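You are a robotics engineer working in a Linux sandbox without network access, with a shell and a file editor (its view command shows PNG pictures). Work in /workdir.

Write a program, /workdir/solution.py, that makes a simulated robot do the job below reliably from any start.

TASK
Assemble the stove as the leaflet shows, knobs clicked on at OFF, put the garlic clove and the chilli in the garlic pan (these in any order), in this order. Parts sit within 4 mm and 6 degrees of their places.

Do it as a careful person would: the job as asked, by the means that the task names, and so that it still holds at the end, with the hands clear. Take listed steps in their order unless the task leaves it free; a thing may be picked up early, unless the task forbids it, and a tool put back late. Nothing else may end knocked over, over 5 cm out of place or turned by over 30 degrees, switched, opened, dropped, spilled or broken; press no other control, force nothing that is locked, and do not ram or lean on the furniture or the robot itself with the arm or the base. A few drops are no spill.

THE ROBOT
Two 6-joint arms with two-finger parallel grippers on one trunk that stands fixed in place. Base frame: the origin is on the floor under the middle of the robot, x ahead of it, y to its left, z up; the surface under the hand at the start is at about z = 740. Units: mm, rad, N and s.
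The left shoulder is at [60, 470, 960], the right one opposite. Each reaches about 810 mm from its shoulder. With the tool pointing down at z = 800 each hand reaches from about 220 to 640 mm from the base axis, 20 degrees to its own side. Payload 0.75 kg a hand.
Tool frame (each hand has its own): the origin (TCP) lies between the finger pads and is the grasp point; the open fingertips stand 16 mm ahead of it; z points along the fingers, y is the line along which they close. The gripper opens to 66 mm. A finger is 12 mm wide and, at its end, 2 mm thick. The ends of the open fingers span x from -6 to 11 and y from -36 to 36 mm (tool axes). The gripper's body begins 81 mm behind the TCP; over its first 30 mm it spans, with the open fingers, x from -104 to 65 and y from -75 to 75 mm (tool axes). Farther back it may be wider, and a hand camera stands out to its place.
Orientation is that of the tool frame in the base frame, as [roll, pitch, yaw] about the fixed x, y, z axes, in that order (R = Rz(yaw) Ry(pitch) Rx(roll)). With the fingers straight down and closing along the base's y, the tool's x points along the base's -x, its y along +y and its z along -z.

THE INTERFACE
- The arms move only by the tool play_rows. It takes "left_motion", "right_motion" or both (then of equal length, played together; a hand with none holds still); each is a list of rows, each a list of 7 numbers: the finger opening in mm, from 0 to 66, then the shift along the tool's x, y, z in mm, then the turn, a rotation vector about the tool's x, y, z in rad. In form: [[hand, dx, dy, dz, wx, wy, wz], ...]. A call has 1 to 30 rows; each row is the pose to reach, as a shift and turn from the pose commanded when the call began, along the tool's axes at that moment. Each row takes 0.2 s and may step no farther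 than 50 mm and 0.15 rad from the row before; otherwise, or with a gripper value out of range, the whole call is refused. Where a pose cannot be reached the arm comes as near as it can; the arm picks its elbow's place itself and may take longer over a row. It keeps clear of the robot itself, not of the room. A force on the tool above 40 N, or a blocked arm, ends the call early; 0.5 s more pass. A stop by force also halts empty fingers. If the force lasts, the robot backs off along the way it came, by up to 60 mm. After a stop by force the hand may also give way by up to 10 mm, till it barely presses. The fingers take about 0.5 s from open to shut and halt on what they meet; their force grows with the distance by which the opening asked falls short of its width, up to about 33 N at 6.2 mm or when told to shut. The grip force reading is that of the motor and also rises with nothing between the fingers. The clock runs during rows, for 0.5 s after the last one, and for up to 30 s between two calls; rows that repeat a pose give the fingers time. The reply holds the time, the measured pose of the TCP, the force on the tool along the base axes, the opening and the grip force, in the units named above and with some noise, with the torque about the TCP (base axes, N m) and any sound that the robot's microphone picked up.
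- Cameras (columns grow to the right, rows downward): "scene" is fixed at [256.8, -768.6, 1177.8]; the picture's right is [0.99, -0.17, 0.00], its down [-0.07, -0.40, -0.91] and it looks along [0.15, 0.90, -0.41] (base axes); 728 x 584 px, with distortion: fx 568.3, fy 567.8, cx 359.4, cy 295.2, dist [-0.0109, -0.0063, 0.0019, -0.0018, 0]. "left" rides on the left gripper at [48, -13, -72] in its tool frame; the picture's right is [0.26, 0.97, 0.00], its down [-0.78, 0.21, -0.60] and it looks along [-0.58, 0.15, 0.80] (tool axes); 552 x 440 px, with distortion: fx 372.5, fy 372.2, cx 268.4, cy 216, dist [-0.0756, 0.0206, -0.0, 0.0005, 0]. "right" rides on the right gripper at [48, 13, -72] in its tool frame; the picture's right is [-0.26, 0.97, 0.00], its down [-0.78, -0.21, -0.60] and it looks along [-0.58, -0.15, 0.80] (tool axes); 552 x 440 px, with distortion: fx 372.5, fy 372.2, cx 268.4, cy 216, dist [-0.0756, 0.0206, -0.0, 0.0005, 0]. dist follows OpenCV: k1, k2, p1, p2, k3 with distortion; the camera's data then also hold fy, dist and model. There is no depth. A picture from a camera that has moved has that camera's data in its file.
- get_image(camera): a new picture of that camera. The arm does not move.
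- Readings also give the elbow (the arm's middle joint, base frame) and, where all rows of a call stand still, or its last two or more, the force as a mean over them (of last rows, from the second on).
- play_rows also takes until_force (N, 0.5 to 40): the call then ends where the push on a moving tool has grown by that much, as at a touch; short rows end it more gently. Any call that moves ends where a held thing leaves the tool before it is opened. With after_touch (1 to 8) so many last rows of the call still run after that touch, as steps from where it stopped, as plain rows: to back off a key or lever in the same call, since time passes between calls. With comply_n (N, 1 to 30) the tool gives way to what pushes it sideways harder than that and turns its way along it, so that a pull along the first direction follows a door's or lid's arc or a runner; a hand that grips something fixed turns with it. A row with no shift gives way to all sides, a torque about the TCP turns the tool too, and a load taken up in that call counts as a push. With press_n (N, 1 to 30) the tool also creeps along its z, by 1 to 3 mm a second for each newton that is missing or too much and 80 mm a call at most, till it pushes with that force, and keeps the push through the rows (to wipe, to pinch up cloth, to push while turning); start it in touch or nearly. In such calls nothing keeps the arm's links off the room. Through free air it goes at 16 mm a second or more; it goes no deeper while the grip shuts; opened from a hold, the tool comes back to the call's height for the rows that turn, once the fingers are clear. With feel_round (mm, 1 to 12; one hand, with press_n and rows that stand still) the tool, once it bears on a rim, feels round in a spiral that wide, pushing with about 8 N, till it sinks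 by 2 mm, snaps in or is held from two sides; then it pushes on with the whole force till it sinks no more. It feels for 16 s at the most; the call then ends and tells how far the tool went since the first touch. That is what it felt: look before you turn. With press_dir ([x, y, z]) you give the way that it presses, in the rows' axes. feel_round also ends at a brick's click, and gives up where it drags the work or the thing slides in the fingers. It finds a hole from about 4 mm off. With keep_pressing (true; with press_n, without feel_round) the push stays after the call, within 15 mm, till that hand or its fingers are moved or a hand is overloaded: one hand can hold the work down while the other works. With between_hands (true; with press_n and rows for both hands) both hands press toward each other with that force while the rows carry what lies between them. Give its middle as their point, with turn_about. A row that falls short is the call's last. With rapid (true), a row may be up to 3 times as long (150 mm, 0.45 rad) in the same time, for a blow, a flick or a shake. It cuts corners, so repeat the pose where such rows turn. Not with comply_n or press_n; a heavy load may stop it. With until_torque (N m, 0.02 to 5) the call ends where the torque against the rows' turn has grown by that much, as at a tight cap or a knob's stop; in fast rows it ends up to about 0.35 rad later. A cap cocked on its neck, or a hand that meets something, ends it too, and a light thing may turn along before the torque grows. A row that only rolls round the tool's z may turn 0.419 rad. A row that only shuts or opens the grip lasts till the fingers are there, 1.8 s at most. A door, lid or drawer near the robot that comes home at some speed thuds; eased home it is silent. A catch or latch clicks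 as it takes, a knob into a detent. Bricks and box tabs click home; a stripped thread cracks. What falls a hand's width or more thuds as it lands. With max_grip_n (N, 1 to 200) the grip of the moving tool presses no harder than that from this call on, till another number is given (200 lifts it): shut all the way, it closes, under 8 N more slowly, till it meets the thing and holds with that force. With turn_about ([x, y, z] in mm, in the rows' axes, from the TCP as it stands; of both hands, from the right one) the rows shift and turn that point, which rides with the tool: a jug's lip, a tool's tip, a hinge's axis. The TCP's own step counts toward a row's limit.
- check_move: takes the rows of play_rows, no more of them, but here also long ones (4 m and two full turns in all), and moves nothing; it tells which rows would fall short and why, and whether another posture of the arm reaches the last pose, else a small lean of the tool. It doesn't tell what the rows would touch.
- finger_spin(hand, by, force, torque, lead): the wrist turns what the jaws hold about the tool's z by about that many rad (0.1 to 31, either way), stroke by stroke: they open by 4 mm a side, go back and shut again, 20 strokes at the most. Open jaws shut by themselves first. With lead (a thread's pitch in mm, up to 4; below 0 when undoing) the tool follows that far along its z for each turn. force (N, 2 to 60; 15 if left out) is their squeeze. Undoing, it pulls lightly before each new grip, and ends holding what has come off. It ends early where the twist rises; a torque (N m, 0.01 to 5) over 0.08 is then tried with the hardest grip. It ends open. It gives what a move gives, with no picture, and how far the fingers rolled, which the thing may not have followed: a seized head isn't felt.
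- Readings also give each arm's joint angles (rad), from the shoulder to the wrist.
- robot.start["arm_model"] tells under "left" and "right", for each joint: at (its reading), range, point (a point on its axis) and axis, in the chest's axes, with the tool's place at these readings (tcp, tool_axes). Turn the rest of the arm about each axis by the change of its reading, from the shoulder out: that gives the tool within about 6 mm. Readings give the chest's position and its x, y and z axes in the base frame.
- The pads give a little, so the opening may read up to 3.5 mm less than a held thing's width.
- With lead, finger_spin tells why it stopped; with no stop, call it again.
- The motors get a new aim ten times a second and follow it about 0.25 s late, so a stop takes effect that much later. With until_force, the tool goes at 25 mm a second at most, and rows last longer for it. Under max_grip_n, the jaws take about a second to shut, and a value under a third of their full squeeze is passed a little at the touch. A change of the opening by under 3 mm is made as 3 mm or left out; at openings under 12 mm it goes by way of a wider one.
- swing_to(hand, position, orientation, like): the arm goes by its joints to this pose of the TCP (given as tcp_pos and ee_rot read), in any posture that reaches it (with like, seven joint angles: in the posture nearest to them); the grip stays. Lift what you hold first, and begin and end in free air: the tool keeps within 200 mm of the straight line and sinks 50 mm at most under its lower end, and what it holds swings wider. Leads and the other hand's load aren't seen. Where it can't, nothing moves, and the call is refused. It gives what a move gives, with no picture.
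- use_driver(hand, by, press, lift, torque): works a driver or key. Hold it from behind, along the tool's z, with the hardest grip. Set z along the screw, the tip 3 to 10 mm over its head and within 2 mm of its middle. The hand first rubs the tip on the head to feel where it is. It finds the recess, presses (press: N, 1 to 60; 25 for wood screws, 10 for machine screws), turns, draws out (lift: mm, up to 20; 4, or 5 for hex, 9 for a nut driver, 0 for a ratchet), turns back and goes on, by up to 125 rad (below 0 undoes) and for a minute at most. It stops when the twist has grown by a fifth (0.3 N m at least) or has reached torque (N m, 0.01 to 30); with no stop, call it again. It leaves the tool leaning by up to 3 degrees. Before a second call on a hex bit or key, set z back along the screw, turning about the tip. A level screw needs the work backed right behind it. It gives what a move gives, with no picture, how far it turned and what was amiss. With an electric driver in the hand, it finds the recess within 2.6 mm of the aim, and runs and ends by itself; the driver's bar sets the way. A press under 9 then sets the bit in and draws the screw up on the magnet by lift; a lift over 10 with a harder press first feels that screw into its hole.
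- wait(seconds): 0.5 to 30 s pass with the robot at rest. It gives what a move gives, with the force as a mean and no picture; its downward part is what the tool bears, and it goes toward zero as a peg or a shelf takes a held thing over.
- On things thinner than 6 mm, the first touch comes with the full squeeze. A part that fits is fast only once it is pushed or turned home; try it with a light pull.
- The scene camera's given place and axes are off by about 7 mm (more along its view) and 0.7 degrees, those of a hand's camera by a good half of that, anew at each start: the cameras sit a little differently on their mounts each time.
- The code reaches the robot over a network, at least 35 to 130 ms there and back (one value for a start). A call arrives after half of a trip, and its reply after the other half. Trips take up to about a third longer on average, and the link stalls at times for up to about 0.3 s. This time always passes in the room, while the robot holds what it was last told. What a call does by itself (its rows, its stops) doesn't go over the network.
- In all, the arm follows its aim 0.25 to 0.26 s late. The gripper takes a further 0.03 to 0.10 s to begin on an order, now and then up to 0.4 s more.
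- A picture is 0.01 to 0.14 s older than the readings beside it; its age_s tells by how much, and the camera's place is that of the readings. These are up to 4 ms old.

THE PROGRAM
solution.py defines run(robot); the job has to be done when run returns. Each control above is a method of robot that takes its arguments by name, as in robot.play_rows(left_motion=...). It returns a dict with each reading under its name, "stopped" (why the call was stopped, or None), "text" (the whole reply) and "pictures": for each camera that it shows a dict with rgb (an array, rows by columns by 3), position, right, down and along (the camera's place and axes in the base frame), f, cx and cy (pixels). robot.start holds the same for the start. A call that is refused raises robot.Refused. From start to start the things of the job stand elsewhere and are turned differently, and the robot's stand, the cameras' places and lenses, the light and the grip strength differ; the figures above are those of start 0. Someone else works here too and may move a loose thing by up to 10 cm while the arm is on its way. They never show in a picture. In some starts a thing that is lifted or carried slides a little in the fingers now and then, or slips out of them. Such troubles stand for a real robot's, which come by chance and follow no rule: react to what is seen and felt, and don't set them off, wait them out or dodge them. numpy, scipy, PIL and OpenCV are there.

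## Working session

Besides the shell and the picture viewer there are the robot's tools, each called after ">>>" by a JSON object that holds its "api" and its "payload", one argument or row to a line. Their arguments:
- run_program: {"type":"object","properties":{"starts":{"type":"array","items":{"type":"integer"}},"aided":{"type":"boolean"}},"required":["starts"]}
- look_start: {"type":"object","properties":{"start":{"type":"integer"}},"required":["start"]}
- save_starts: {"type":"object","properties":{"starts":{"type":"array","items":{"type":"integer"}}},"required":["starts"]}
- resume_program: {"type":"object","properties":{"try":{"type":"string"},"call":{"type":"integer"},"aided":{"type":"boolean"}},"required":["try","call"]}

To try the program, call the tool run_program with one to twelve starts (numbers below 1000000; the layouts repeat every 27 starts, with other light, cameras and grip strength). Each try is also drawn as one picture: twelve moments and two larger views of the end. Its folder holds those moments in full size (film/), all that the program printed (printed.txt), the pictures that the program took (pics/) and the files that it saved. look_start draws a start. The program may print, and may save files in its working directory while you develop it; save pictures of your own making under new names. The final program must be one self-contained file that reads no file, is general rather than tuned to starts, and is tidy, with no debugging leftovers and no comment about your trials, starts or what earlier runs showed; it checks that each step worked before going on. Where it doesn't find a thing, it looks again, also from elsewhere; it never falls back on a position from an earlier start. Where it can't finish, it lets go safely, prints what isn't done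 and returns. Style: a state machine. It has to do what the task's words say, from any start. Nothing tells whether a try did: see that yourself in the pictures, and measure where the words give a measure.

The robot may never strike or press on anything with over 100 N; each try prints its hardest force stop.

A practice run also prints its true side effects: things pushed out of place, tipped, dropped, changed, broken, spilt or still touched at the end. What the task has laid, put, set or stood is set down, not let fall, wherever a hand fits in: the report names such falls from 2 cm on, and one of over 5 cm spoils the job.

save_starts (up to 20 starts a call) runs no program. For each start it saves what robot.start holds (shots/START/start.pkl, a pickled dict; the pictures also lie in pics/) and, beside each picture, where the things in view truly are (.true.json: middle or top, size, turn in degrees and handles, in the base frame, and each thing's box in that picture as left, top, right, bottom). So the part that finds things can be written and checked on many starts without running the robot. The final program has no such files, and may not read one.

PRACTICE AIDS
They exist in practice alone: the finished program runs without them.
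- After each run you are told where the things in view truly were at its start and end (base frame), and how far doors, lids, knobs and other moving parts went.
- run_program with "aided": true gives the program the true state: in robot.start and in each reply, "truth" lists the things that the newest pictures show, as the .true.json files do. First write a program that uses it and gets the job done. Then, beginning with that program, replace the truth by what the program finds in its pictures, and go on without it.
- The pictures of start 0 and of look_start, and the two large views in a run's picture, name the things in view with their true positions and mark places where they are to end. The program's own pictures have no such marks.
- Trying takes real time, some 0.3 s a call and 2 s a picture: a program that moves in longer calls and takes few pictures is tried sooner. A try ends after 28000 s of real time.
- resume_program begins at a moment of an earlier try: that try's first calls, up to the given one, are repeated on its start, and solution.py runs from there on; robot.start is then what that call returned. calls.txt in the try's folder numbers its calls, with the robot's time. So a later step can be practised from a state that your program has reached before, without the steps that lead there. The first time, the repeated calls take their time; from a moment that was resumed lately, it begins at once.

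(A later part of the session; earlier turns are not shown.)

```bash
cd /workdir; cat src/i_job.py; cat build.sh; cat dev/trace.py dev/log.py | head -150
```

```text
# ---------------------------------------------------------------- the job

class State(enum.Enum):
    (CALIBRATE, SURVEY, PLAN, SEEK, APPROACH, GRASP, CARRY, SET_DOWN, CLICK, RELEASE, CHECK, CENTRE, RECOVER, REVIEW,
     FINISH) = range(15)


class Stopped(Exception):
    """A move in free air was cut short."""


SURVEY_SPOTS = {"right": [(-110, -370), (-110, -520), (30, -530), (30, -380), (170, -380), (170, -530)],
                "left": [(0, 380), (200, 380), (280, 0), (280, -170)]}
TRAY_KINDS = (BOWL, LARGE_HEAD, SMALL_HEAD, LARGE_CAP, SMALL_CAP, KNOB, SPOON, GARLIC, CHILLI)
SURE, LIKELY = 0.7, 0.6
HOVER, DROOP = 24.0, 35.0
MOST_TRIES, MOST_STOPS = 10, 20


class Job:
    """The state machine: each state is a method that returns the next state."""

    def __init__(self, robot):
        self.robot = robot
        self.arms = [Arm(robot, "left"), Arm(robot, "right")]
        self.scene = Scene()
        self.steps = leaflet()
        self.arm = self.step = self.move = self.held = self.source = None
        self.surveys = self.reviews = self.stops = self.setbacks = 0

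    def run(self):
        state = State.CALIBRATE
        while state:
            try:
                state = getattr(self, state.name.lower())()
            except (Stopped, self.robot.Refused):
                state = State.RECOVER if state not in (State.CALIBRATE, State.FINISH) else None
        undone = [step.name for step in self.steps if not step.done]
        print("Not done: " + "; ".join(undone) if undone else "All done.")

    # ---- moving and looking

    def park(self):
        arm = self.arm
        if arm:
            home = arm.calibration.foot @ upright(330, -arm.mirror * 430, 950) @ DOWN
            self.travel(arm, home)
            self.arm = None

    def travel(self, arm, goal):
        """Brings the arm to the goal, the other one being out of the way."""
        if self.arm is not arm:
            self.park()
            self.arm = arm
        arm.synchronise()
        arm.drift = np.eye(4)
        load = self.load() if self.held is not None else None
        if not arm.follow(route(arm, self.scene, goal, load, 22 + 12 * self.setbacks)):
            raise Stopped

    def load(self):
        self.step.thing.pose = self.arm.pose @ self.held
        return self.step.thing

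    def look(self, corrected=True):
        """A view from the working arm, whose own pose may be corrected by the stove where that shows."""
        arm = self.arm
        view = arm.view(arm.picture(), arm.joints)
        if self.held is not None:
            self.load()
        near = np.linalg.norm(LETTERING.points - view.pose[:3, 3], axis=1) < 190
        match = self.bare(view).locate(STOVE + LETTERING[near], (0.8, 0.8, 0.6, 0.003, 0.003, 0.003), (6, 4, 2.5, 2))
        if corrected and match.visible.sum() > 25 and match.found > 0.75:
            arm.drift = match.pose @ inverse(view.pose) @ arm.drift
            view.pose = match.pose
        return view

    def bare(self, view):
        """The view without the things that lie on the stove or above it."""
        return view.without(hull for thing in self.scene.things if thing.pose[2, 3] > TRAY_Z + 25
                            for hull in thing.hulls())

    def relocate(self):
        """Looks whether the stove has been shifted; if so the frame follows it, and True is given."""
        views = [self.look_at((x, y, TOP_Z), 260, swing, self.arms[:1], False)
                 for x, y, swing in ((-80, -160, 0.0), (-80, 170, 0.0), (80, -170, 0.6), (80, 170, 0.6))]
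        match = fit([self.bare(view) for view in views if view], STOVE, np.eye(4), (8, 8, 1e-3, 1e-5, 1e-5, 0.03),
                    (30, 18, 10, 5, 2.5))
        if match.found < 0.65 or np.abs(apply(match.pose, OUTLINE.points) - OUTLINE.points).max() < 1.5:
            return False
        back = inverse(match.pose)
        for arm in self.arms:
            arm.calibration.start_from(back @ arm.calibration.origin)
        self.scene.to_base = self.scene.to_base @ match.pose
        for thing in self.scene.things:
            if thing.pose[2, 3] < TRAY_Z + 25 or thing is self.step.thing:
                thing.pose = back @ thing.pose
        return True

    def look_at(self, target, distance, swing=0.0, arms=None, corrected=True):
        """A view of the target from whichever arm can take it, or None."""
        for arm in arms or sorted(self.arms, key=lambda arm: np.linalg.norm(arm.shoulder - target)):
            pose = viewpoint(arm, self.scene, np.array(target, float), distance, swing)
            if pose is not None:
                arm.opening = OPEN
                self.travel(arm, pose)
                return self.look(corrected)
        return None

    def note_things(self, view, kinds, centre, radius):
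        """Adds to the scene what the view shows of these kinds, standing on the table or on the stove."""
        for kind in kinds:
            for level in kind.levels:
                for thing in kind.candidates(view, (centre[0], centre[1], level), radius):
                    if thing.merit > LIKELY and abs(self.scene.floor(thing.pose[:3, 3]) - level) < 15:
                        self.scene.add(thing)

    def missing(self):
        """The kinds of which fewer things are known than the job needs."""
        kinds = [step.kind for step in self.steps]
        known = [thing.kind for thing in self.scene.things if thing.headed]
        return [kind for kind in dict.fromkeys(kinds) if known.count(kind) < kinds.count(kind)]

    def track(self, view, thing, tilt=0.01):
        """The thing as this view shows it near its known pose, or None."""
        kind = thing.kind
        spread = (2.5, 2.5, 1.5, tilt, tilt, min(0.1, 3 / kind.radius) if kind.period else 1e-4)
        sights = [kind.near(view, thing.pose, thing.pose, spread, 40)]
        if sights[0].merit < 0.85 or not sights[0].headed:
            sights += kind.candidates(view, thing.pose[:3, 3], 25)
        best = max(sights, key=Thing.rank)
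        return best if best.merit > LIKELY and best.headed else None

    def inspect(self, step):
        """Measures where the step's thing lies, from two sides unless it is plainly right; tells whether it showed."""
        thing, kind, views = step.thing, step.kind, []
        tilt = 0.01 if kind.period else 0.04
        for swing in (0.0, 0.9, -0.9, 1.8):
            view = self.look_at(thing.pose[:3, 3], 190 + kind.radius / 2, swing, self.arms)
            sight = view and self.track(view, thing, tilt)
            if sight:
                views = [view] + views * bool(np.linalg.norm((sight.pose - thing.pose)[:3, 3]) < 8)
                thing.pose = kind.refine(views, sight.pose, (2, 2, 2, tilt, tilt, 0.03)).pose if views[1:] else sight.pose
                if len(views) == 2 or step.misfit(thing) < 0.7:
                    break
        return bool(views)

    # ---- handling

    def sight_load(self):
        """Measures how the thing lies in the fingers, if it shows there."""
        view, kind, tool = self.look(), self.step.kind, self.arm.pose
        pose, spread = tool @ self.held, (2.5, 1, 2, 0.012, 0.05, 0.015)
        if kind.hang:
            spread = (2, 1.5, 2.5, 0.04, 0.06, 0.04)
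            pose = max((kind.near(view, tool, tool @ self.move.drooping(self.held, droop), spread, 10)
                        for droop in np.arange(0, kind.hang - slope_of(self.move.grasp) + 0.2, 0.07)), key=Thing.rank).pose
        sight = kind.near(view, tool, pose, spread)
        if sight.merit > (LIKELY if kind.hang else SURE):
            self.held = inverse(tool) @ sight.pose

    def holding(self):
        return self.arm.opening == 0 and self.arm.width > max(0.8, self.step.kind.width - 8)

    def resting(self):
        """The held thing's pose in the tool frame once its place bears it; one that hangs is levelled by that."""
        return self.move.drooping(self.held, 0.0) if self.step.kind.hang else self.held

    def over_goal(self, height):
        """The tool's pose that far over its last one; a hanging thing is kept with its heel over the heel's place."""
        move, heel, offset = self.move, self.step.kind.heel, np.array([0.0, 0.0, height])
        if heel:
            heel = move.across * heel[0] + [0, 0, heel[1]]
            droop = max(0.0, min(height / np.linalg.norm(move.pivot - heel), move.droop(self.held)))
            offset[:2] = (move.goal[:3, :3] @ (apply(rocked(heel, move.across, droop), move.pivot) - move.pivot))[:2]
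        return moved(move.goal, offset) @ inverse(self.resting())

    def height(self):
        return (self.arm.pose @ self.resting())[2, 3] - self.move.goal[2, 3]

    def bring(self, height, tolerance=None):
        """Moves the held thing to this height over its goal; gives the height at which it then is."""
        arm, tool = self.arm, self.over_goal(height)
        if not (arm.settle(tool, tolerance, self.held[:3, 3]) if tolerance else arm.move(tool, 5.0, free=False)):
            raise Stopped
        return self.height()

    def push(self, force, **options):
        """Presses straight down with the force; gives the height over the goal that the thing comes to."""
        arm = self.arm
        down = arm.pose[:3, :3].T @ [0, 0, -1]
        arm.play([arm.command] * 10, press_n=force, press_dir=down.tolist(), max_grip_n=200, **options)
        height = self.height()
        arm.synchronise()
        return height

    def let_go(self, opening, aside=(0, 0, 0)):
        """Opens the fingers and draws them clear."""
        arm = self.arm
        arm.synchronise()
        arm.grip(opening)
        self.held = None
        clear = moved(arm.pose, aside)
        if not arm.follow(arm.line(arm.pose, clear, 2.5) + arm.line(clear, clear @ shift(z=-BACK), 9.0)):
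            raise Stopped

    def try_again(self):
        """Carries the held thing to its goal anew or, if that keeps failing, back to where it was taken."""
        self.setbacks += 1
        if self.setbacks == 3:
            self.move.place, self.move.goal = Place(self.source, tolerance=np.inf), self.source
        return State.CARRY if self.setbacks < 6 else State.FINISH

    # ---- the states

    def calibrate(self):
        """Finds the stove and fits both arms' errors to pictures of it."""
        left, right = self.arms
        shots = {arm: [(self.robot.start["pictures"][arm.side], arm.joints)] for arm in self.arms}
        for arm in self.arms:
            arm.synchronise()
        right.move(shift(330, -330, 1000) @ DOWN)
        for count, (x, y) in enumerate(itertools.product((400, 300, 520), (150, 330))):
            left.move(aimed(left, np.array([x, y, TOP_Z]), 320, 0.4, -0.2))
            shots[left].append((left.picture(), left.joints))
            stove = find_stove([left.view(*shot) for shot in shots[left]]) if count else None
            if stove is not None:
                break
        else:
            return State.FINISH
        origin, self.scene.to_base = inverse(stove), stove
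        for arm in self.arms:
            arm.calibration.start_from(origin)
            for (x, y), distance, swing, pitch in CALIBRATION_VIEWS[arm.side]:
                pose = viewpoint(arm, self.scene, np.array([x, y, TOP_Z]), distance, swing, pitch)
                if pose is not None:
                    self.travel(arm, pose)
                    shots[arm].append((arm.picture(), arm.joints))
            if calibrate(arm, shots[arm]) < 4:
                return State.FINISH
            origin = arm.calibration.foot
        return State.SURVEY

    def survey(self):
        """Looks over the table round the stove for the things that are missing, each time from other places."""
        swing, scale = (0.0, 0.5, -0.5, 0.9)[self.surveys % 4], 1 + 0.12 * (self.surveys % 3)
        self.surveys += 1
        wanted = self.missing()
        for arm in self.arms[::-1]:
            kinds = [kind for kind in wanted if (kind in TRAY_KINDS) == (arm.side == "right") or self.surveys > 2]
            for x, y in SURVEY_SPOTS[arm.side] if kinds else ():
                view = self.look_at((x * scale, y * scale, TRAY_Z), 280 * scale, swing, [arm])
                if view:
                    self.note_things(view, kinds, (x * scale, y * scale), 190)
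        return State.SURVEY if self.missing() and self.surveys < 3 else State.PLAN

    def plan(self):
        """Chooses the thing, the arm and the grasp for the first step that isn't done."""
        step = self.step = next((step for step in self.steps if not step.done), None)
        if step is None:
            return State.REVIEW
        step.tries += 1
        if step.tries > MOST_TRIES:
            return State.FINISH
        wanted = sum(other.kind is step.kind and not other.done for other in self.steps)
        free = [thing for thing in self.scene.things if thing.kind is step.kind and thing.step is None]
        choice = [step.thing] if step.thing else sorted(free, key=Thing.rank)[-wanted:]
        if not choice:
            return State.SURVEY
        moves = {thing: plan(self.arms, self.scene, step, thing) for thing in choice if thing.headed}
        step.thing = min(choice, key=lambda thing: moves[thing].cost if moves.get(thing) else np.inf)
        step.thing.step, self.move = step, moves.get(step.thing)
        return State.APPROACH if self.move else State.SEEK

    def seek(self):
        """Looks for the step's thing round its last place, from several sides."""
        step, lost = self.step, self.step.thing
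        if lost in self.scene.things:
            self.scene.things.remove(lost)
        centre, known = lost.pose[:3, 3], list(self.scene.things)
        for swing in np.roll([0, 0.7, -0.7, 1.3], step.tries):
            view = self.look_at((centre[0], centre[1], self.scene.floor(centre)), 270 + step.kind.radius / 2, swing)
            if view:
                self.note_things(view, [step.kind], centre, 150)
            fresh = [thing for thing in self.scene.things if thing not in known and thing.headed and thing.merit > SURE]
            if fresh:
                break
        step.thing = min(fresh, key=lambda thing: np.linalg.norm(thing.pose[:3, 3] - centre), default=None)
        step.confirmed = bool(fresh) and np.linalg.norm(step.thing.pose[:3, 3] - centre) < 4
        step.done = bool(fresh) and step.misfit(step.thing) < 0.7 and step.places[0].clicks == step.clicked
        if fresh:
            step.thing.step = step
        return State.PLAN

    def approach(self):
        """Brings the open fingers before the thing and looks whether it is still there."""
        step, arm, thing = self.step, self.move.arm, self.step.thing
        step.picks.append((arm, thing.pose @ self.move.grasp))
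        arm.opening = thing.kind.gape
        self.travel(arm, thing.pose @ self.move.grasp @ shift(z=-BACK))
        sight = self.track(self.look(), thing) or step.confirmed and thing
        step.confirmed = False
        if not sight:
            return State.SEEK
        change = apply(sight.pose, thing.kind.corners) - apply(thing.pose, thing.kind.corners)
< truncated lines 308-316 >
...      if np.linalg.norm(arm.pose[:3, 3] - tool[:3, 3]) > 1.2:
            arm.move(tool, 6.0, free=False)
        before = arm.pose
        arm.grip(0, thing.kind.force)
        if not self.holding() or arm.width > thing.kind.width + 6:
            self.let_go(thing.kind.gape)
            return State.PLAN
        self.held = inverse(before if thing.kind.hang else arm.pose) @ thing.pose
        self.held[1, 3] = inverse(self.move.grasp)[1, 3]
        self.source, self.setbacks, arm.heard = thing.pose, 0, ""
        on_spindle = place.clicks and np.linalg.norm(thing.pose[:3, 3] - place.pose[:3, 3]) < 6
        return State.CLICK if on_spindle else State.CARRY

    def carry(self):
        arm = self.arm
        if not arm.move(moved(arm.pose, (0, 0, 20)), 5.0):
            raise Stopped
        if self.step.kind.hang:
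            self.held = self.move.drooping(self.held, self.step.kind.hang - slope_of(self.move.grasp))
        self.travel(arm, self.over_goal(self.move.place.entry + HOVER + DROOP * bool(self.step.kind.hang)))
        self.sight_load()
        return State.SET_DOWN if self.holding() else State.RECOVER

    def set_down(self):
        """Lines the thing up over its place and lowers it till it is borne."""
        place = self.move.place
        for height in np.arange(self.height() - 18, place.entry + 15, -18):
            self.bring(height, 2.5)
        self.bring(place.entry + 7, 1.5)
        if place.exact:
            self.sight_load()
        self.bring(place.entry + 4, 0.7 if place.exact else 1.5)
        if place.gap is not None:
            self.bring(place.gap + 3)
            self.bring(place.gap)
            return State.RELEASE
        for aim in np.r_[np.arange(place.entry - 2, 3, -6), 0, -3, -6, -9]:
            height = self.bring(aim)
            if height - aim > 2.2:
                break
        if place.entry and height > 3.5 and self.push(10, feel_round=4) > 3.5:
            return self.try_again()
        return State.CLICK if place.clicks else State.RELEASE

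    def click(self):
        """Turns the knob to OFF if need be, and presses it till it is heard to snap on."""
        if abs(wrap(heading(self.load().pose) - heading(self.move.goal))) > 0.05:
            self.bring(self.height())
        for force in (25, 30, 30):
            self.push(force)
            self.step.clicked |= "snap" in self.arm.heard
            if self.step.clicked:
                break
        return State.RELEASE

    def release(self):
        pose = self.arm.pose @ self.resting()
        self.step.thing.pose = upright(pose[0, 3], pose[1, 3], self.move.goal[2, 3], heading(pose))
        self.let_go(self.step.kind.gape, -self.move.place.overlap * self.move.goal[:3, :3] @ self.move.across)
        self.setbacks = 0
        return State.CHECK if self.move.place in self.step.places else State.PLAN

    def check(self):
        """Looks whether the thing sits in its place."""
        step = self.step
        if not self.inspect(step):
            return State.SEEK
        if step.misfit(step.thing) >= 1 and self.relocate():
            return State.CHECK
        step.done = step.misfit(step.thing) < 1 and step.places[0].clicks == step.clicked
        in_well = step.kind is BOWL and np.linalg.norm((step.thing.pose - step.places[0].pose)[:2, 3]) < 17
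        return State.CENTRE if in_well and not step.done else State.PLAN

    def centre(self):
        """Seats a drip bowl that rides on the edge of its well: a fingertip draws the high side of its rim home."""
        step, arm, goal = self.step, self.arms[0], self.step.places[0].pose
        step.tries += 1
        outward = unit((step.thing.pose - goal)[:3, 3] * [1, 1, 0])
        rim = RIM_RADIUS * outward + [0, 0, RIM_HEIGHT]
        high, home = apply(step.thing.pose @ turn(z=-heading(step.thing.pose)), rim), apply(goal, rim)
        tools = pinches(high, high[2], ROUND, TILTS)
        tool = min(tools, key=lambda tool: effort(arm, self.scene, step.thing, np.eye(4), tool)
                   + abs(tool[:3, 0] @ outward))
        if step.tries > MOST_TRIES or not arm.reaches(tool):
            return State.FINISH
        arm.opening = 0.0
        self.travel(arm, moved(tool, (0, 0, BACK)))
        if not arm.settle(moved(tool, (0, 0, 6)), 0.8):
            raise Stopped
        arm.follow(arm.line(arm.pose, tool, 3.0) + arm.line(tool, moved(tool, home - high - [0, 0, 1.5]), 2.0), False)
        arm.synchronise()
        arm.move(moved(arm.pose, (0, 0, BACK)), 9.0)
        step.thing.pose = goal.copy()
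        return State.CHECK

    def recover(self):
        """After a stop: a thing still held is carried anew, a lost one is sought."""
        self.stops += 1
        if self.stops > MOST_STOPS:
            return State.FINISH
        if self.held is not None and self.holding():
            return self.try_again()
        lost = self.held is not None and self.load()
        self.setbacks = 0 if lost else min(self.setbacks + 1, 3)
        self.let_go(self.step.kind.gape if lost else self.arm.opening)
        if not lost:
            self.relocate()
        return State.SEEK if lost else State.PLAN

    def review(self):
        """Looks once more at the parts that lie open; one that has been shifted since is done again."""
        self.reviews += 1
        for count, step in enumerate(self.steps if self.reviews <= 3 else ()):
            spot = step.places[0].pose[:2, 3]
            covered = any(np.linalg.norm(later.places[0].pose[:2, 3] - spot) < 5 and later.kind.radius > 20
                          for later in self.steps[count + 1:])
            if covered and step.kind not in (GARLIC, CHILLI):
                continue
            self.step, seen = step, self.inspect(step)
            if not seen or step.misfit(step.thing) > 1.4:
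                step.done = False
                return State.PLAN if seen else State.SEEK
        return State.FINISH

    def finish(self):
        """Lowers a thing still held till it touches, lets go and takes the hand away."""
        if self.held is not None:
            drop = TABLE_Z - self.load().pose[2, 3]
            self.arm.move(moved(self.arm.pose, (0, 0, drop)), 5.0, free=False, until_force=8)
            self.let_go(self.step.kind.gape)
        self.park()
        return None


def run(robot):
    Job(robot).run()
#!/bin/bash
cd /workdir; cat src/*.py > solution.py
if [ -n "$1" ]; then cat dev/log.py >> solution.py; for f in "$@"; do cat dev/$f.py >> solution.py; done; fi
python3 -c "
import os,tempfile; src=open('solution.py').read(); os.chdir(tempfile.mkdtemp()); exec(compile(src,'solution.py','exec'))" && wc -l solution.py
def P(T, ref=None):
    p = T[:3, 3] - (ref[:3, 3] if ref is not None else 0); t = np.degrees(T[:2, 2])
    return "(%.1f %.1f %.1f|%.1f %.1f %.0f)" % (*p, *t, np.degrees(wrap(heading(T) - (heading(ref) if ref is not None else 0))))
STOVE_T = []
def true_of(thing):
    out = []
    for t in ROBOT.truth or []:
        if t["name"] == "table stove body" and not STOVE_T: STOVE_T.append(upright(*t["centre"][:2], 0, np.radians(t["yaw"] + 90)))
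    for t in ROBOT.truth or []:
        if STOVE_T and t["name"] == ("pan" if thing.kind is PAN else thing.kind.name):
            p = apply(inverse(STOVE_T[0]), t.get("centre", t.get("top"))); out.append((np.linalg.norm(p - thing.pose[:3, 3]), "T(%.0f %.0f %.0f|%s %.0f)" % (*p, t.get("tilt", ""), t["yaw"] - np.degrees(heading(STOVE_T[0])))))
    return min(out)[1] if out else ""
def wrapm(name, after):
    f = getattr(Job, name)
    def g(self, *a, **k):
        n = ROBOT.n + 1
        try: r = f(self, *a, **k)
        except (Stopped, ROBOT.Refused) as e: note("#%d" % ROBOT.n, name, "EXC", repr(e)[:200]); raise
        after(self, n, r, *a); return r
    setattr(Job, name, g)
def snap(self, tag, thing=None):
    LOG.append(dict(t="mark", n=ROBOT.n, tag=tag, kind=thing.kind.name if thing else None, pose=thing.pose.copy() if thing else None, held=self.held))
SNAPS = {}
def _plan(self, n, r):
    m = self.move
    if r is State.APPROACH: note("#%d t=%.0f PLAN %s try %d %s cost %.1f tilt %.0f from %s to %s" % (ROBOT.n, ROBOT.clock, self.step.name, self.step.tries, m.arm.side, m.cost, np.degrees(lean(self.step.thing.pose @ m.grasp @ DOWN)), P(self.step.thing.pose), P(m.goal)))
    else: note("#%d PLAN ->" % ROBOT.n, r, self.step and self.step.name)
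wrapm("plan", _plan)
wrapm("survey", lambda s, n, r: note("SURVEY", [k.name for k in s.missing()], "; ".join("%s %.2f%s %s" % (t.kind.name, t.merit, "" if t.headed else "?", P(t.pose)) for t in s.scene.things)))
wrapm("calibrate", lambda s, n, r: [note("CAL", a.side, a.calibration.errors[:6] * 1e3, a.calibration.errors[18:21], P(inverse(a.calibration.foot))) for a in s.arms])
def _look(s, n, v, *a):
    [e for e in LOG if e["t"] == "view"][-1].update(pose=v.pose); s._d = "d%s" % (s.arm.pose[:3, 3] - s.arm.calibration.tool(s.arm.joints)[:3, 3]); true_of(Thing(BOWL, np.eye(4)))
wrapm("look", _look)
_near = Kind.near
def near(self, view, frame, pose, spread, *a):
    r = _near(self, view, frame, pose, spread, *a); LOG.append(dict(t="near", n=view.n, kind=self.name, frame=frame, pose=pose, spread=spread, out=r.pose, merit=r.merit)); SNAPS["m"] = r.merit; return r
Kind.near = near
def _track(s, n, r, view, thing, *a):
    note("   #%d track" % ROBOT.n, s._d, "%.2f%s %s was %s" % (r.merit, "" if r.headed else "?", P(r.pose), P(thing.pose, r.pose)) if r else "NONE %.2f " % SNAPS["m"] + P(thing.pose), true_of(thing)); snap(s, "track", r or thing)
wrapm("track", _track)
wrapm("sight_load", lambda s, n, r: (note("   #%d load" % ROBOT.n, s._d, "%.2f" % SNAPS["m"], "" if SNAPS["m"] > SURE else "UNSEEN", "slid", P(s.move.grasp @ s.held), "at", P(s.load().pose), true_of(s.step.thing), "w", s.arm.width), snap(s, "load", s.step.thing)))
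wrapm("grasp", lambda s, n, r: note("   #%d grasp" % ROBOT.n, r.name, "w", s.arm.width, s.arm.reply[s.arm.side + "_grasp_force"], P(s.move.grasp @ s.held) if s.held is not None else "MISSED"))
wrapm("bring", lambda s, n, r, h, *a: note("     #%d bring %.0f:" % (ROBOT.n, h), P(s.arm.pose @ s.resting(), s.move.goal), s.arm.reply[s.arm.side + "_contact_force"]))
wrapm("push", lambda s, n, r, h, *a: note("     #%d push %.0f:" % (ROBOT.n, h), P(s.arm.pose @ s.resting(), s.move.goal), s.arm.reply[s.arm.side + "_contact_force"]))
wrapm("check", lambda s, n, r: note("   CHECK", "done" if s.step.done else "FAILED " + r.name, "%.2f" % s.step.misfit(s.step.thing)))
for _n in ("seek", "recover", "review", "centre", "try_again"): wrapm(_n, lambda s, n, r, _n=_n: note("#%d" % n, _n.upper(), r.name, s.step and s.step.thing and P(s.step.thing.pose)))
for _n in ("travel",): wrapm(_n, lambda *a: None)
_follow = Arm.follow
def follow(self, poses, free=True, **k):
    r = _follow(self, poses, free, **k); miss = self.pose[:3, 3] - poses[-1][:3, 3]
    force = self.calibration.foot[:3, :3] @ self.reply[self.side + "_contact_force"]
    LOG.append(dict(t="follow", n=ROBOT.n, free=free, ok=r, miss=miss, force=force))
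    if not r: note("  #%d blocked" % ROBOT.n, miss, force)
    return r
Arm.follow = follow
def main(robot):
    job = Job(robot); tweak(job); job.run()
def tweak(job): pass
def run(robot): dev(main, robot)
wrapm("relocate", lambda s, n, r: note("#%d RELOCATE" % n, r, P(inverse(s.arms[0].calibration.origin))))
wrapm("look", lambda s, n, r, *a: None)
GOALS = {"drip bowl": [(35, 130, 805), (35, -130, 805)], "large burner head": [(35, 130, 807)], "small burner head": [(35, -130, 807)], "large burner cap": [(35, 130, 827)], "small burner cap": [(35, -130, 827)],
         "pan support": [(35, 130, 827, 0, 90), (35, -130, 827, 0, 90)], "stove knob": [(-104, 130, 823, 0, 360), (-104, -130, 823, 0, 360)], "stirring spoon": [(0, 0, 816, 0, 360)], "pan": [(35, -130, 848, -35, 360)],
         "garlic clove": [(35, -130, 856)], "chilli": [(35, -130, 856)]}
def judge():
    ROBOT.get_image(camera="scene"); last = {}
    for e in LOG:
        if e["t"] == "call":
            now = {}
            for t in e["o"].get("truth") or []: now.setdefault(t["name"], []).append(t)
            last.update(now)
    if not last: return
    b = last["table stove body"][0]; S = upright(*b["centre"][:2], 0, np.radians(b["yaw"] + 90)); bad = []; worst = 0
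    for name, goals in GOALS.items():
        for g in goals:
            d, t = min(((apply(inverse(S), t.get("centre", t.get("top"))) - g[:3], t) for t in last.get(name, [])), key=lambda a: np.linalg.norm(a[0]), default=(np.ones(3) * 999, {}))
            yaw = wrap(t.get("yaw", 0) - b["yaw"] - g[3], g[4]) if len(g) > 3 else 0
            food = name in ("garlic clove", "chilli"); off = np.linalg.norm(d) if not food else max(np.hypot(*d[:2]) / 14, abs(d[2]) / 2); worst = max(worst, off * (not food))
            if off > 4 or not food and np.hypot(yaw, t.get("tilt") or 0) > 6: bad.append("%s %s yaw %.0f tilt %s" % (name, d.round(), yaw, t.get("tilt")))
    note("JUDGE", "BAD " + "; ".join(bad) if bad else "OK", "worst %.1f" % worst, "stove", apply(inverse(STOVE_T[0]), b["centre"])[:2], "t=%.0f" % ROBOT.clock)
def main(robot):
    job = Job(robot); tweak(job); job.run(); judge()


# ================= development harness
import pickle, time, traceback
np.set_printoptions(precision=1, suppress=True, linewidth=200)
LOG = []; OUT = open("out.txt", "w")
def note(*a): print(*a, file=OUT, flush=True)
class Proxy:
    def __init__(s, robot): s.r = robot; s.start = robot.start; s.Refused = robot.Refused; s.n = 0; s.truth = robot.start.get("truth"); s.clock = 0
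    def __getattr__(s, name):
        def call(**kw):
            s.n += 1
            o = getattr(s.r, name)(**kw); s.truth = o.get("truth") or s.truth; s.clock = o.get("clock", s.clock)
            LOG.append(dict(t="call", n=s.n, name=name, kw=kw, o={k: v for k, v in o.items() if k != "pictures"}))
            for p in o.get("pictures", {}).values(): p["n"] = s.n
            if o.get("stopped") or "press_n" in kw or "sound" in o.get("text", "") or "out of reach" in o.get("text", ""):
                note("  #%d" % s.n, name, "STOP" if o.get("stopped") else "", [l[:230] for l in o["text"].split("\n") if "out of" in l or not l.startswith(("left", "right", "chest", "clock", "truth", "stops so"))])
            return o
        return call
_view = Arm.view
def _logged_view(self, picture, joints):
    v = _view(self, picture, joints); v.n = picture.get("n", 0)
    LOG.append(dict(t="view", n=v.n, side=self.side, pose=v.pose, mount=self.calibration.mount, width=self.width, joints=joints, foot=self.calibration.foot))
    return v
Arm.view = _logged_view
def dev(main, robot):
    global ROBOT
    ROBOT = Proxy(robot); t0 = time.process_time()
    try: main(ROBOT)
    except Exception: note(traceback.format_exc()); print("CRASH", traceback.format_exc()[-300:])
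    finally: note("cpu", round(time.process_time() - t0)); pickle.dump(LOG, open("log.pkl", "wb"))
```

```bash
cd /workdir; sed -n 300,320p src/i_job.py; cp -r src /tmp/src_v21; ./build.sh trace; cat tools/ev.py
```

```text
        step.picks.append((arm, thing.pose @ self.move.grasp))
        arm.opening = thing.kind.gape
        self.travel(arm, thing.pose @ self.move.grasp @ shift(z=-BACK))
        sight = self.track(self.look(), thing) or step.confirmed and thing
        step.confirmed = False
        if not sight:
            return State.SEEK
        change = apply(sight.pose, thing.kind.corners) - apply(thing.pose, thing.kind.corners)
        thing.pose = sight.pose
        return State.GRASP if np.linalg.norm(change, axis=1).max() < 14 else State.PLAN

    def grasp(self):
        arm, thing, place = self.arm, self.step.thing, self.move.place
        tool = thing.pose @ self.move.grasp
        if not (arm.settle(tool @ shift(z=-24), 1.5) and arm.move(tool, 6.0, free=False)):
            raise Stopped
        if np.linalg.norm(arm.pose[:3, 3] - tool[:3, 3]) > 1.2:
            arm.move(tool, 6.0, free=False)
        before = arm.pose
        arm.grip(0, thing.kind.force)
        if not self.holding() or arm.width > thing.kind.width + 6:
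1793 solution.py
"""Non-routine events of a run: ev.py 18 [starts]"""
import sys,glob,re
n=int(sys.argv[1]); only=[int(a) for a in sys.argv[2:]]
for d in sorted(glob.glob(f'/workdir/runs/{n:03d}_start*'),key=lambda d:int(d.split('start')[1])):
    st=int(d.split('start')[1])
    if only and st not in only: continue
    print('==',st); last=''; shown=''
    for l in open(d+'/out.txt'):
        l=l.rstrip()
        m=re.search(r'PLAN (.*) try (\d+) (\w+) cost (\S+) tilt (\d+)',l)
        if m: last='[%s t%s %s %s]'%(m.group(1).replace('burner ','').replace('drip ','')[:26],m.group(2),m.group(3)[0],m.group(5)); continue
        if re.search(r'STOP|LOST|SKIP|FAILED|SEEK|RECOVER|TRY_AG|MISSED|NONE|blocked|Trace|Error|out of|push 10|REVIEW|-> State|JUDGE|RELOC|CENTRE|UNSEEN|heard: th',l) and 'State.REVIEW' not in l and 'EXC' not in l:
            l=re.sub(r'the commanded pose is now the measured one|stopped |play_rows |State\.','',l).strip()
            print(' ',last if last!=shown else '   ',l[:150]); shown=last
```

>>> {"api": "run_program", "payload": {
  "starts": [6,8,28,38,41,43],
  "aided": true
}}

```text
start 6: the program ran to its end; ended at 1402 s after 731 calls; force stops 0; side effects: none; picture: runs/021_start6/film.png
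truly, at the start (base frame, mm): table stove body middle [385.0, 251.0, 780.0], turned -89.0 degrees; drip bowl middle [580.0, -125.0, 757.0], turned -90.0 degrees; large burner head middle [283.0, -80.0, 766.0], turned -90.0 degrees; large burner cap middle [385.0, -242.0, 749.0], turned -90.0 degrees; pan support middle [553.0, 615.0, 761.0], turned 88.0 degrees; drip bowl middle [408.0, -125.0, 757.0], turned -90.0 degrees; small burner head middle [620.0, -245.0, 766.0], turned -90.0 degrees; small burner cap middle [283.0, -160.0, 749.0], turned -90.0 degrees; pan support middle [351.0, 630.0, 761.0], turned -90.0 degrees; stirring spoon middle [531.0, -308.0, 757.0], turned -90.0 degrees; garlic pan middle [659.0, 187.0, 770.0], turned -93.0 degrees; stove knob middle [283.0, -235.0, 756.0], turned -65.0 degrees; stove knob middle [283.0, -300.0, 756.0], turned -130.0 degrees; garlic clove middle [456.0, -245.0, 753.0], turned -20.0 degrees; pan top [662.0, 251.0, 744.0], turned -93.0 degrees; chilli middle [541.0, -243.0, 752.0], turned 5.0 degrees
truly, at the end (base frame, mm): table stove body middle [385.0, 251.0, 780.0], turned -89.0 degrees; drip bowl middle [422.0, 124.0, 805.0], turned -61.0 degrees; large burner head middle [419.0, 382.0, 807.0], turned -31.0 degrees; large burner cap middle [419.0, 381.0, 827.0], turned -15.0 degrees; pan support middle [423.0, 122.0, 827.0], turned 1.0 degrees; drip bowl middle [419.0, 381.0, 805.0], turned -17.0 degrees; small burner head middle [423.0, 122.0, 807.0], turned -29.0 degrees; small burner cap middle [423.0, 121.0, 827.0], turned -45.0 degrees; pan support middle [419.0, 382.0, 827.0], turned -89.0 degrees; stirring spoon middle [387.0, 251.0, 816.0], turned -89.0 degrees; garlic pan middle [388.0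, 66.0, 874.0], turned -123.0 degrees; stove knob middle [280.0, 380.0, 823.0], turned -89.0 degrees; stove knob middle [283.0, 120.0, 823.0], turned -89.0 degrees; garlic clove middle [418.0, 144.0, 857.0], turned 20.0 degrees; pan top [423.0, 120.0, 848.0], turned -123.0 degrees; chilli middle [414.0, 103.0, 856.0], turned -29.0 degrees
All done.

start 8: the program ran to its end; ended at 1263 s after 644 calls; force stops 0; side effects: none; picture: runs/021_start8/film.png
truly, at the start (base frame, mm): table stove body middle [415.0, 281.0, 780.0], turned -88.0 degrees; drip bowl middle [631.0, -79.0, 757.0], turned -91.0 degrees; large burner head middle [335.0, -28.0, 766.0], turned -91.0 degrees; large burner cap middle [434.0, -192.0, 749.0], turned -91.0 degrees; pan support middle [608.0, 659.0, 761.0], turned -91.0 degrees; drip bowl middle [459.0, -75.0, 757.0], turned -91.0 degrees; small burner head middle [669.0, -199.0, 766.0], turned -91.0 degrees; small burner cap middle [333.0, -108.0, 749.0], turned -91.0 degrees; pan support middle [400.0, 662.0, 761.0], turned -91.0 degrees; stirring spoon middle [578.0, -261.0, 757.0], turned -91.0 degrees; garlic pan middle [706.0, 204.0, 770.0], turned -89.0 degrees; stove knob middle [332.0, -183.0, 756.0], turned -66.0 degrees; stove knob middle [331.0, -248.0, 756.0], turned -131.0 degrees; garlic clove middle [504.0, -196.0, 753.0], turned -21.0 degrees; pan top [705.0, 268.0, 744.0], turned -89.0 degrees; chilli middle [589.0, -196.0, 752.0], turned 4.0 degrees
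truly, at the end (base frame, mm): table stove body middle [415.0, 281.0, 780.0], turned -88.0 degrees; drip bowl middle [455.0, 154.0, 805.0], turned -77.0 degrees; pan support middle [454.0, 152.0, 827.0], turned -178.0 degrees; drip bowl middle [447.0, 409.0, 805.0], turned -17.0 degrees; small burner head middle [455.0, 152.0, 807.0], turned -29.0 degrees; pan support middle [448.0, 411.0, 827.0], turned -88.0 degrees; stirring spoon middle [416.0, 281.0, 816.0], turned -88.0 degrees; garlic pan middle [422.0, 97.0, 874.0], turned -123.0 degrees; stove knob middle [315.0, 147.0, 823.0], turned -88.0 degrees; garlic clove middle [435.0, 163.0, 857.0], turned 65.0 degrees; pan top [457.0, 151.0, 848.0], turned -123.0 degrees; chilli middle [472.0, 144.0, 856.0], turned 60.0 degrees; dishcloth middle [414.0, -503.0, 753.0], its own corners [[555.0, -469.0, 741.0], [495.0, -614.0, 741.0], [299.0, -498.0, 741.0], [350.0, -342.0, 741.0]], 41% lying open; grate tray middle [504.0, 660.0, 746.0], turned -91.0 degrees; burner parts tray middle [505.0, -141.0, 746.0], turned -91.0 degrees; basket middle [720.0, -505.0, 760.0], turned -90.0 degrees
All done.

start 28: the program ran to its end; ended at 835 s after 379 calls; force stops 0; side effects: ts bowl1 on the floor; picture: runs/021_start28/film.png
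truly, at the start (base frame, mm): table stove body middle [411.0, 182.0, 780.0], turned -94.0 degrees; drip bowl middle [630.0, -175.0, 757.0], turned -90.0 degrees; large burner head middle [333.0, -130.0, 766.0], turned -90.0 degrees; large burner cap middle [435.0, -292.0, 749.0], turned -90.0 degrees; pan support middle [610.0, 584.0, 761.0], turned -90.0 degrees; drip bowl middle [458.0, -175.0, 757.0], turned -90.0 degrees; small burner head middle [670.0, -295.0, 766.0], turned -90.0 degrees; small burner cap middle [333.0, -210.0, 749.0], turned -90.0 degrees; pan support middle [402.0, 583.0, 761.0], turned -90.0 degrees; stirring spoon middle [581.0, -358.0, 757.0], turned -90.0 degrees; garlic pan middle [706.0, 193.0, 770.0], turned -90.0 degrees; stove knob middle [333.0, -285.0, 756.0], turned -65.0 degrees; stove knob middle [333.0, -350.0, 756.0], turned -130.0 degrees; garlic clove middle [506.0, -295.0, 753.0], turned -20.0 degrees; pan top [705.0, 257.0, 744.0], turned -90.0 degrees; chilli middle [591.0, -294.0, 752.0], turned 5.0 degrees
truly, at the end (base frame, mm): table stove body middle [411.0, 182.0, 780.0], turned -94.0 degrees; drip bowl middle [456.0, 311.0, 805.0], turned 88.0 degrees; large burner head middle [333.0, -130.0, 766.0], turned -90.0 degrees; large burner cap middle [435.0, -292.0, 749.0], turned -90.0 degrees; pan support middle [610.0, 584.0, 761.0], turned -90.0 degrees; small burner head middle [670.0, -295.0, 766.0], turned -90.0 degrees; small burner cap middle [333.0, -210.0, 749.0], turned -90.0 degrees; pan support middle [402.0, 583.0, 761.0], turned -90.0 degrees; stirring spoon middle [580.0, -358.0, 757.0], turned -90.0 degrees; garlic pan middle [706.0, 193.0, 770.0], turned -90.0 degrees; stove knob middle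 [333.0, -285.0, 756.0], turned -65.0 degrees; stove knob middle [333.0, -350.0, 756.0], turned -130.0 degrees; garlic clove middle [506.0, -295.0, 753.0], turned -20.0 degrees; chilli middle [591.0, -294.0, 752.0], turned 5.0 degrees; dishcloth middle [414.0, -603.0, 752.0], its own corners [[561.0, -571.0, 741.0], [493.0, -715.0, 741.0], [299.0, -598.0, 741.0], [350.0, -442.0, 741.0]], 42% lying open; grate tray middle [506.0, 584.0, 746.0], turned -90.0 degrees
Not done: drip bowl in the small well; large burner head on its jet; small burner head on its jet; large burner cap on its head; small burner cap on its head; pan support over the large burner; pan support over the small burner; knob on the large burner's spindle; knob on the small burner's spindle; spoon in its rest; pan on the small burner; garlic clove in the pan; chilli in the pan

start 38: the program ran to its end; ended at 1362 s after 681 calls; force stops 0; side effects: none; picture: runs/021_start38/film.png
truly, at the start (base frame, mm): table stove body middle [429.0, 275.0, 780.0], turned -91.0 degrees; drip bowl middle [630.0, -75.0, 757.0], turned -90.0 degrees; large burner head middle [333.0, -30.0, 766.0], turned -90.0 degrees; large burner cap middle [435.0, -192.0, 749.0], turned -90.0 degrees; pan support middle [611.0, 653.0, 761.0], turned -92.0 degrees; drip bowl middle [458.0, -75.0, 757.0], turned -90.0 degrees; small burner head middle [670.0, -195.0, 766.0], turned -90.0 degrees; small burner cap middle [333.0, -110.0, 749.0], turned -90.0 degrees; pan support middle [403.0, 661.0, 761.0], turned -92.0 degrees; stirring spoon middle [581.0, -258.0, 757.0], turned -90.0 degrees; garlic pan middle [708.0, 214.0, 770.0], turned -91.0 degrees; stove knob middle [333.0, -185.0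, 756.0], turned -65.0 degrees; stove knob middle [333.0, -250.0, 756.0], turned -130.0 degrees; garlic clove middle [506.0, -195.0, 753.0], turned -20.0 degrees; pan top [709.0, 278.0, 744.0], turned -91.0 degrees; chilli middle [591.0, -194.0, 752.0], turned 5.0 degrees
truly, at the end (base frame, mm): table stove body middle [429.0, 275.0, 780.0], turned -91.0 degrees; large burner cap middle [466.0, 405.0, 827.0], turned -165.0 degrees; pan support middle [461.0, 143.0, 827.0], turned 179.0 degrees; drip bowl middle [466.0, 405.0, 805.0], turned -18.0 degrees; pan support middle [466.0, 406.0, 827.0], turned -91.0 degrees; stirring spoon middle [430.0, 276.0, 816.0], turned -91.0 degrees; garlic pan middle [430.0, 91.0, 874.0], turned -122.0 degrees; stove knob middle [323.0, 146.0, 823.0], turned -91.0 degrees; garlic clove middle [460.0, 166.0, 857.0], turned 19.0 degrees; pan top [465.0, 145.0, 848.0], turned -122.0 degrees; chilli middle [452.0, 126.0, 856.0], turned -29.0 degrees; dishcloth middle [414.0, -503.0, 753.0], its own corners [[555.0, -470.0, 741.0], [494.0, -615.0, 741.0], [298.0, -498.0, 741.0], [350.0, -342.0, 741.0]], 41% lying open; grate tray middle [507.0, 657.0, 746.0], turned -92.0 degrees; burner parts tray middle [505.0, -140.0, 746.0], turned -90.0 degrees
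All done.

start 41: the program ran to its end; ended at 1356 s after 644 calls; force stops 0; side effects: none; picture: runs/021_start41/film.png
truly, at the start (base frame, mm): table stove body middle [409.0, 279.0, 780.0], turned -91.0 degrees; drip bowl middle [634.0, -98.0, 757.0], turned -93.0 degrees; large burner head middle [340.0, -37.0, 766.0], turned -93.0 degrees; large burner cap middle [433.0, -205.0, 749.0], turned -93.0 degrees; pan support middle [606.0, 653.0, 761.0], turned -90.0 degrees; drip bowl middle [463.0, -89.0, 757.0], turned -93.0 degrees; small burner head middle [668.0, -220.0, 766.0], turned -93.0 degrees; small burner cap middle [336.0, -117.0, 749.0], turned -93.0 degrees; pan support middle [398.0, 652.0, 761.0], turned -90.0 degrees; stirring spoon middle [575.0, -278.0, 757.0], turned -93.0 degrees; garlic pan middle [710.0, 230.0, 770.0], turned -94.0 degrees; stove knob middle [332.0, -192.0, 756.0], turned -68.0 degrees; stove knob middle [329.0, -257.0, 756.0], turned -133.0 degrees; garlic clove middle [504.0, -211.0, 753.0], turned -23.0 degrees; pan top [715.0, 294.0, 744.0], turned -94.0 degrees; chilli middle [589.0, -214.0, 752.0], turned 2.0 degrees
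truly, at the end (base frame, mm): table stove body middle [409.0, 279.0, 780.0], turned -91.0 degrees; drip bowl middle [443.0, 151.0, 805.0], turned -62.0 degrees; large burner head middle [446.0, 408.0, 807.0], turned -52.0 degrees; large burner cap middle [446.0, 408.0, 827.0], turned -151.0 degrees; pan support middle [443.0, 149.0, 827.0], turned 179.0 degrees; drip bowl middle [446.0, 406.0, 805.0], turned -21.0 degrees; small burner cap middle [441.0, 148.0, 827.0], turned -77.0 degrees; pan support middle [446.0, 410.0, 827.0], turned -91.0 degrees; stirring spoon middle [575.0, -278.0, 757.0], turned -93.0 degrees; garlic pan middle [710.0, 230.0, 770.0], turned -94.0 degrees; stove knob middle [307.0, 188.0, 823.0], turned -32.0 degrees; stove knob middle [306.0, 410.0, 823.0], turned -91.0 degrees; garlic clove middle [504.0, -211.0, 753.0], turned -23.0 degrees; pan top [715.0, 294.0, 744.0], turned -94.0 degrees; chilli middle [589.0, -214.0, 752.0], turned 2.0 degrees; dishcloth middle [414.0, -503.0, 753.0], its own corners [[555.0, -470.0, 741.0], [494.0, -615.0, 741.0], [298.0, -498.0, 741.0], [350.0, -342.0, 741.0]], 41% lying open
Not done: knob on the small burner's spindle; spoon in its rest; pan on the small burner; garlic clove in the pan; chilli in the pan

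start 43: the program ran to its end; ended at 1471 s after 752 calls; force stops 0; side effects: none; picture: runs/021_start43/film.png
truly, at the start (base frame, mm): table stove body middle [409.0, 231.0, 780.0], turned -89.0 degrees; drip bowl middle [580.0, -125.0, 757.0], turned -90.0 degrees; large burner head middle [283.0, -80.0, 766.0], turned -90.0 degrees; large burner cap middle [385.0, -242.0, 749.0], turned -90.0 degrees; pan support middle [548.0, 637.0, 761.0], turned -86.0 degrees; drip bowl middle [408.0, -125.0, 757.0], turned -90.0 degrees; small burner head middle [620.0, -245.0, 766.0], turned -90.0 degrees; small burner cap middle [283.0, -160.0, 749.0], turned -90.0 degrees; pan support middle [340.0, 622.0, 761.0], turned -86.0 degrees; stirring spoon middle [531.0, -308.0, 757.0], turned -90.0 degrees; garlic pan middle [663.0, 149.0, 770.0], turned -88.0 degrees; stove knob middle [283.0, -235.0, 756.0], turned -65.0 degrees; stove knob middle [283.0, -300.0, 756.0], turned -130.0 degrees; garlic clove middle [456.0, -245.0, 753.0], turned -20.0 degrees; pan top [660.0, 213.0, 744.0], turned -88.0 degrees; chilli middle [541.0, -244.0, 752.0], turned 5.0 degrees
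truly, at the end (base frame, mm): table stove body middle [409.0, 231.0, 780.0], turned -89.0 degrees; drip bowl middle [445.0, 104.0, 805.0], turned -60.0 degrees; large burner head middle [442.0, 361.0, 807.0], turned -30.0 degrees; large burner cap middle [442.0, 361.0, 827.0], turned -15.0 degrees; pan support middle [442.0, 362.0, 827.0], turned -89.0 degrees; drip bowl middle [443.0, 362.0, 805.0], turned -18.0 degrees; small burner head middle [446.0, 101.0, 807.0], turned -14.0 degrees; small burner cap middle [446.0, 101.0, 827.0], turned -60.0 degrees; pan support middle [446.0, 102.0, 827.0], turned -179.0 degrees; stirring spoon middle [409.0, 231.0, 816.0], turned -89.0 degrees; garlic pan middle [412.0, 45.0, 874.0], turned -122.0 degrees; stove knob middle [303.0, 360.0, 823.0], turned -89.0 degrees; stove knob middle [307.0, 100.0, 823.0], turned -89.0 degrees; garlic clove middle [441.0, 125.0, 857.0], turned 20.0 degrees; pan top [446.0, 99.0, 848.0], turned -122.0 degrees; chilli middle [437.0, 83.0, 856.0], turned -27.0 degrees
All done.
```

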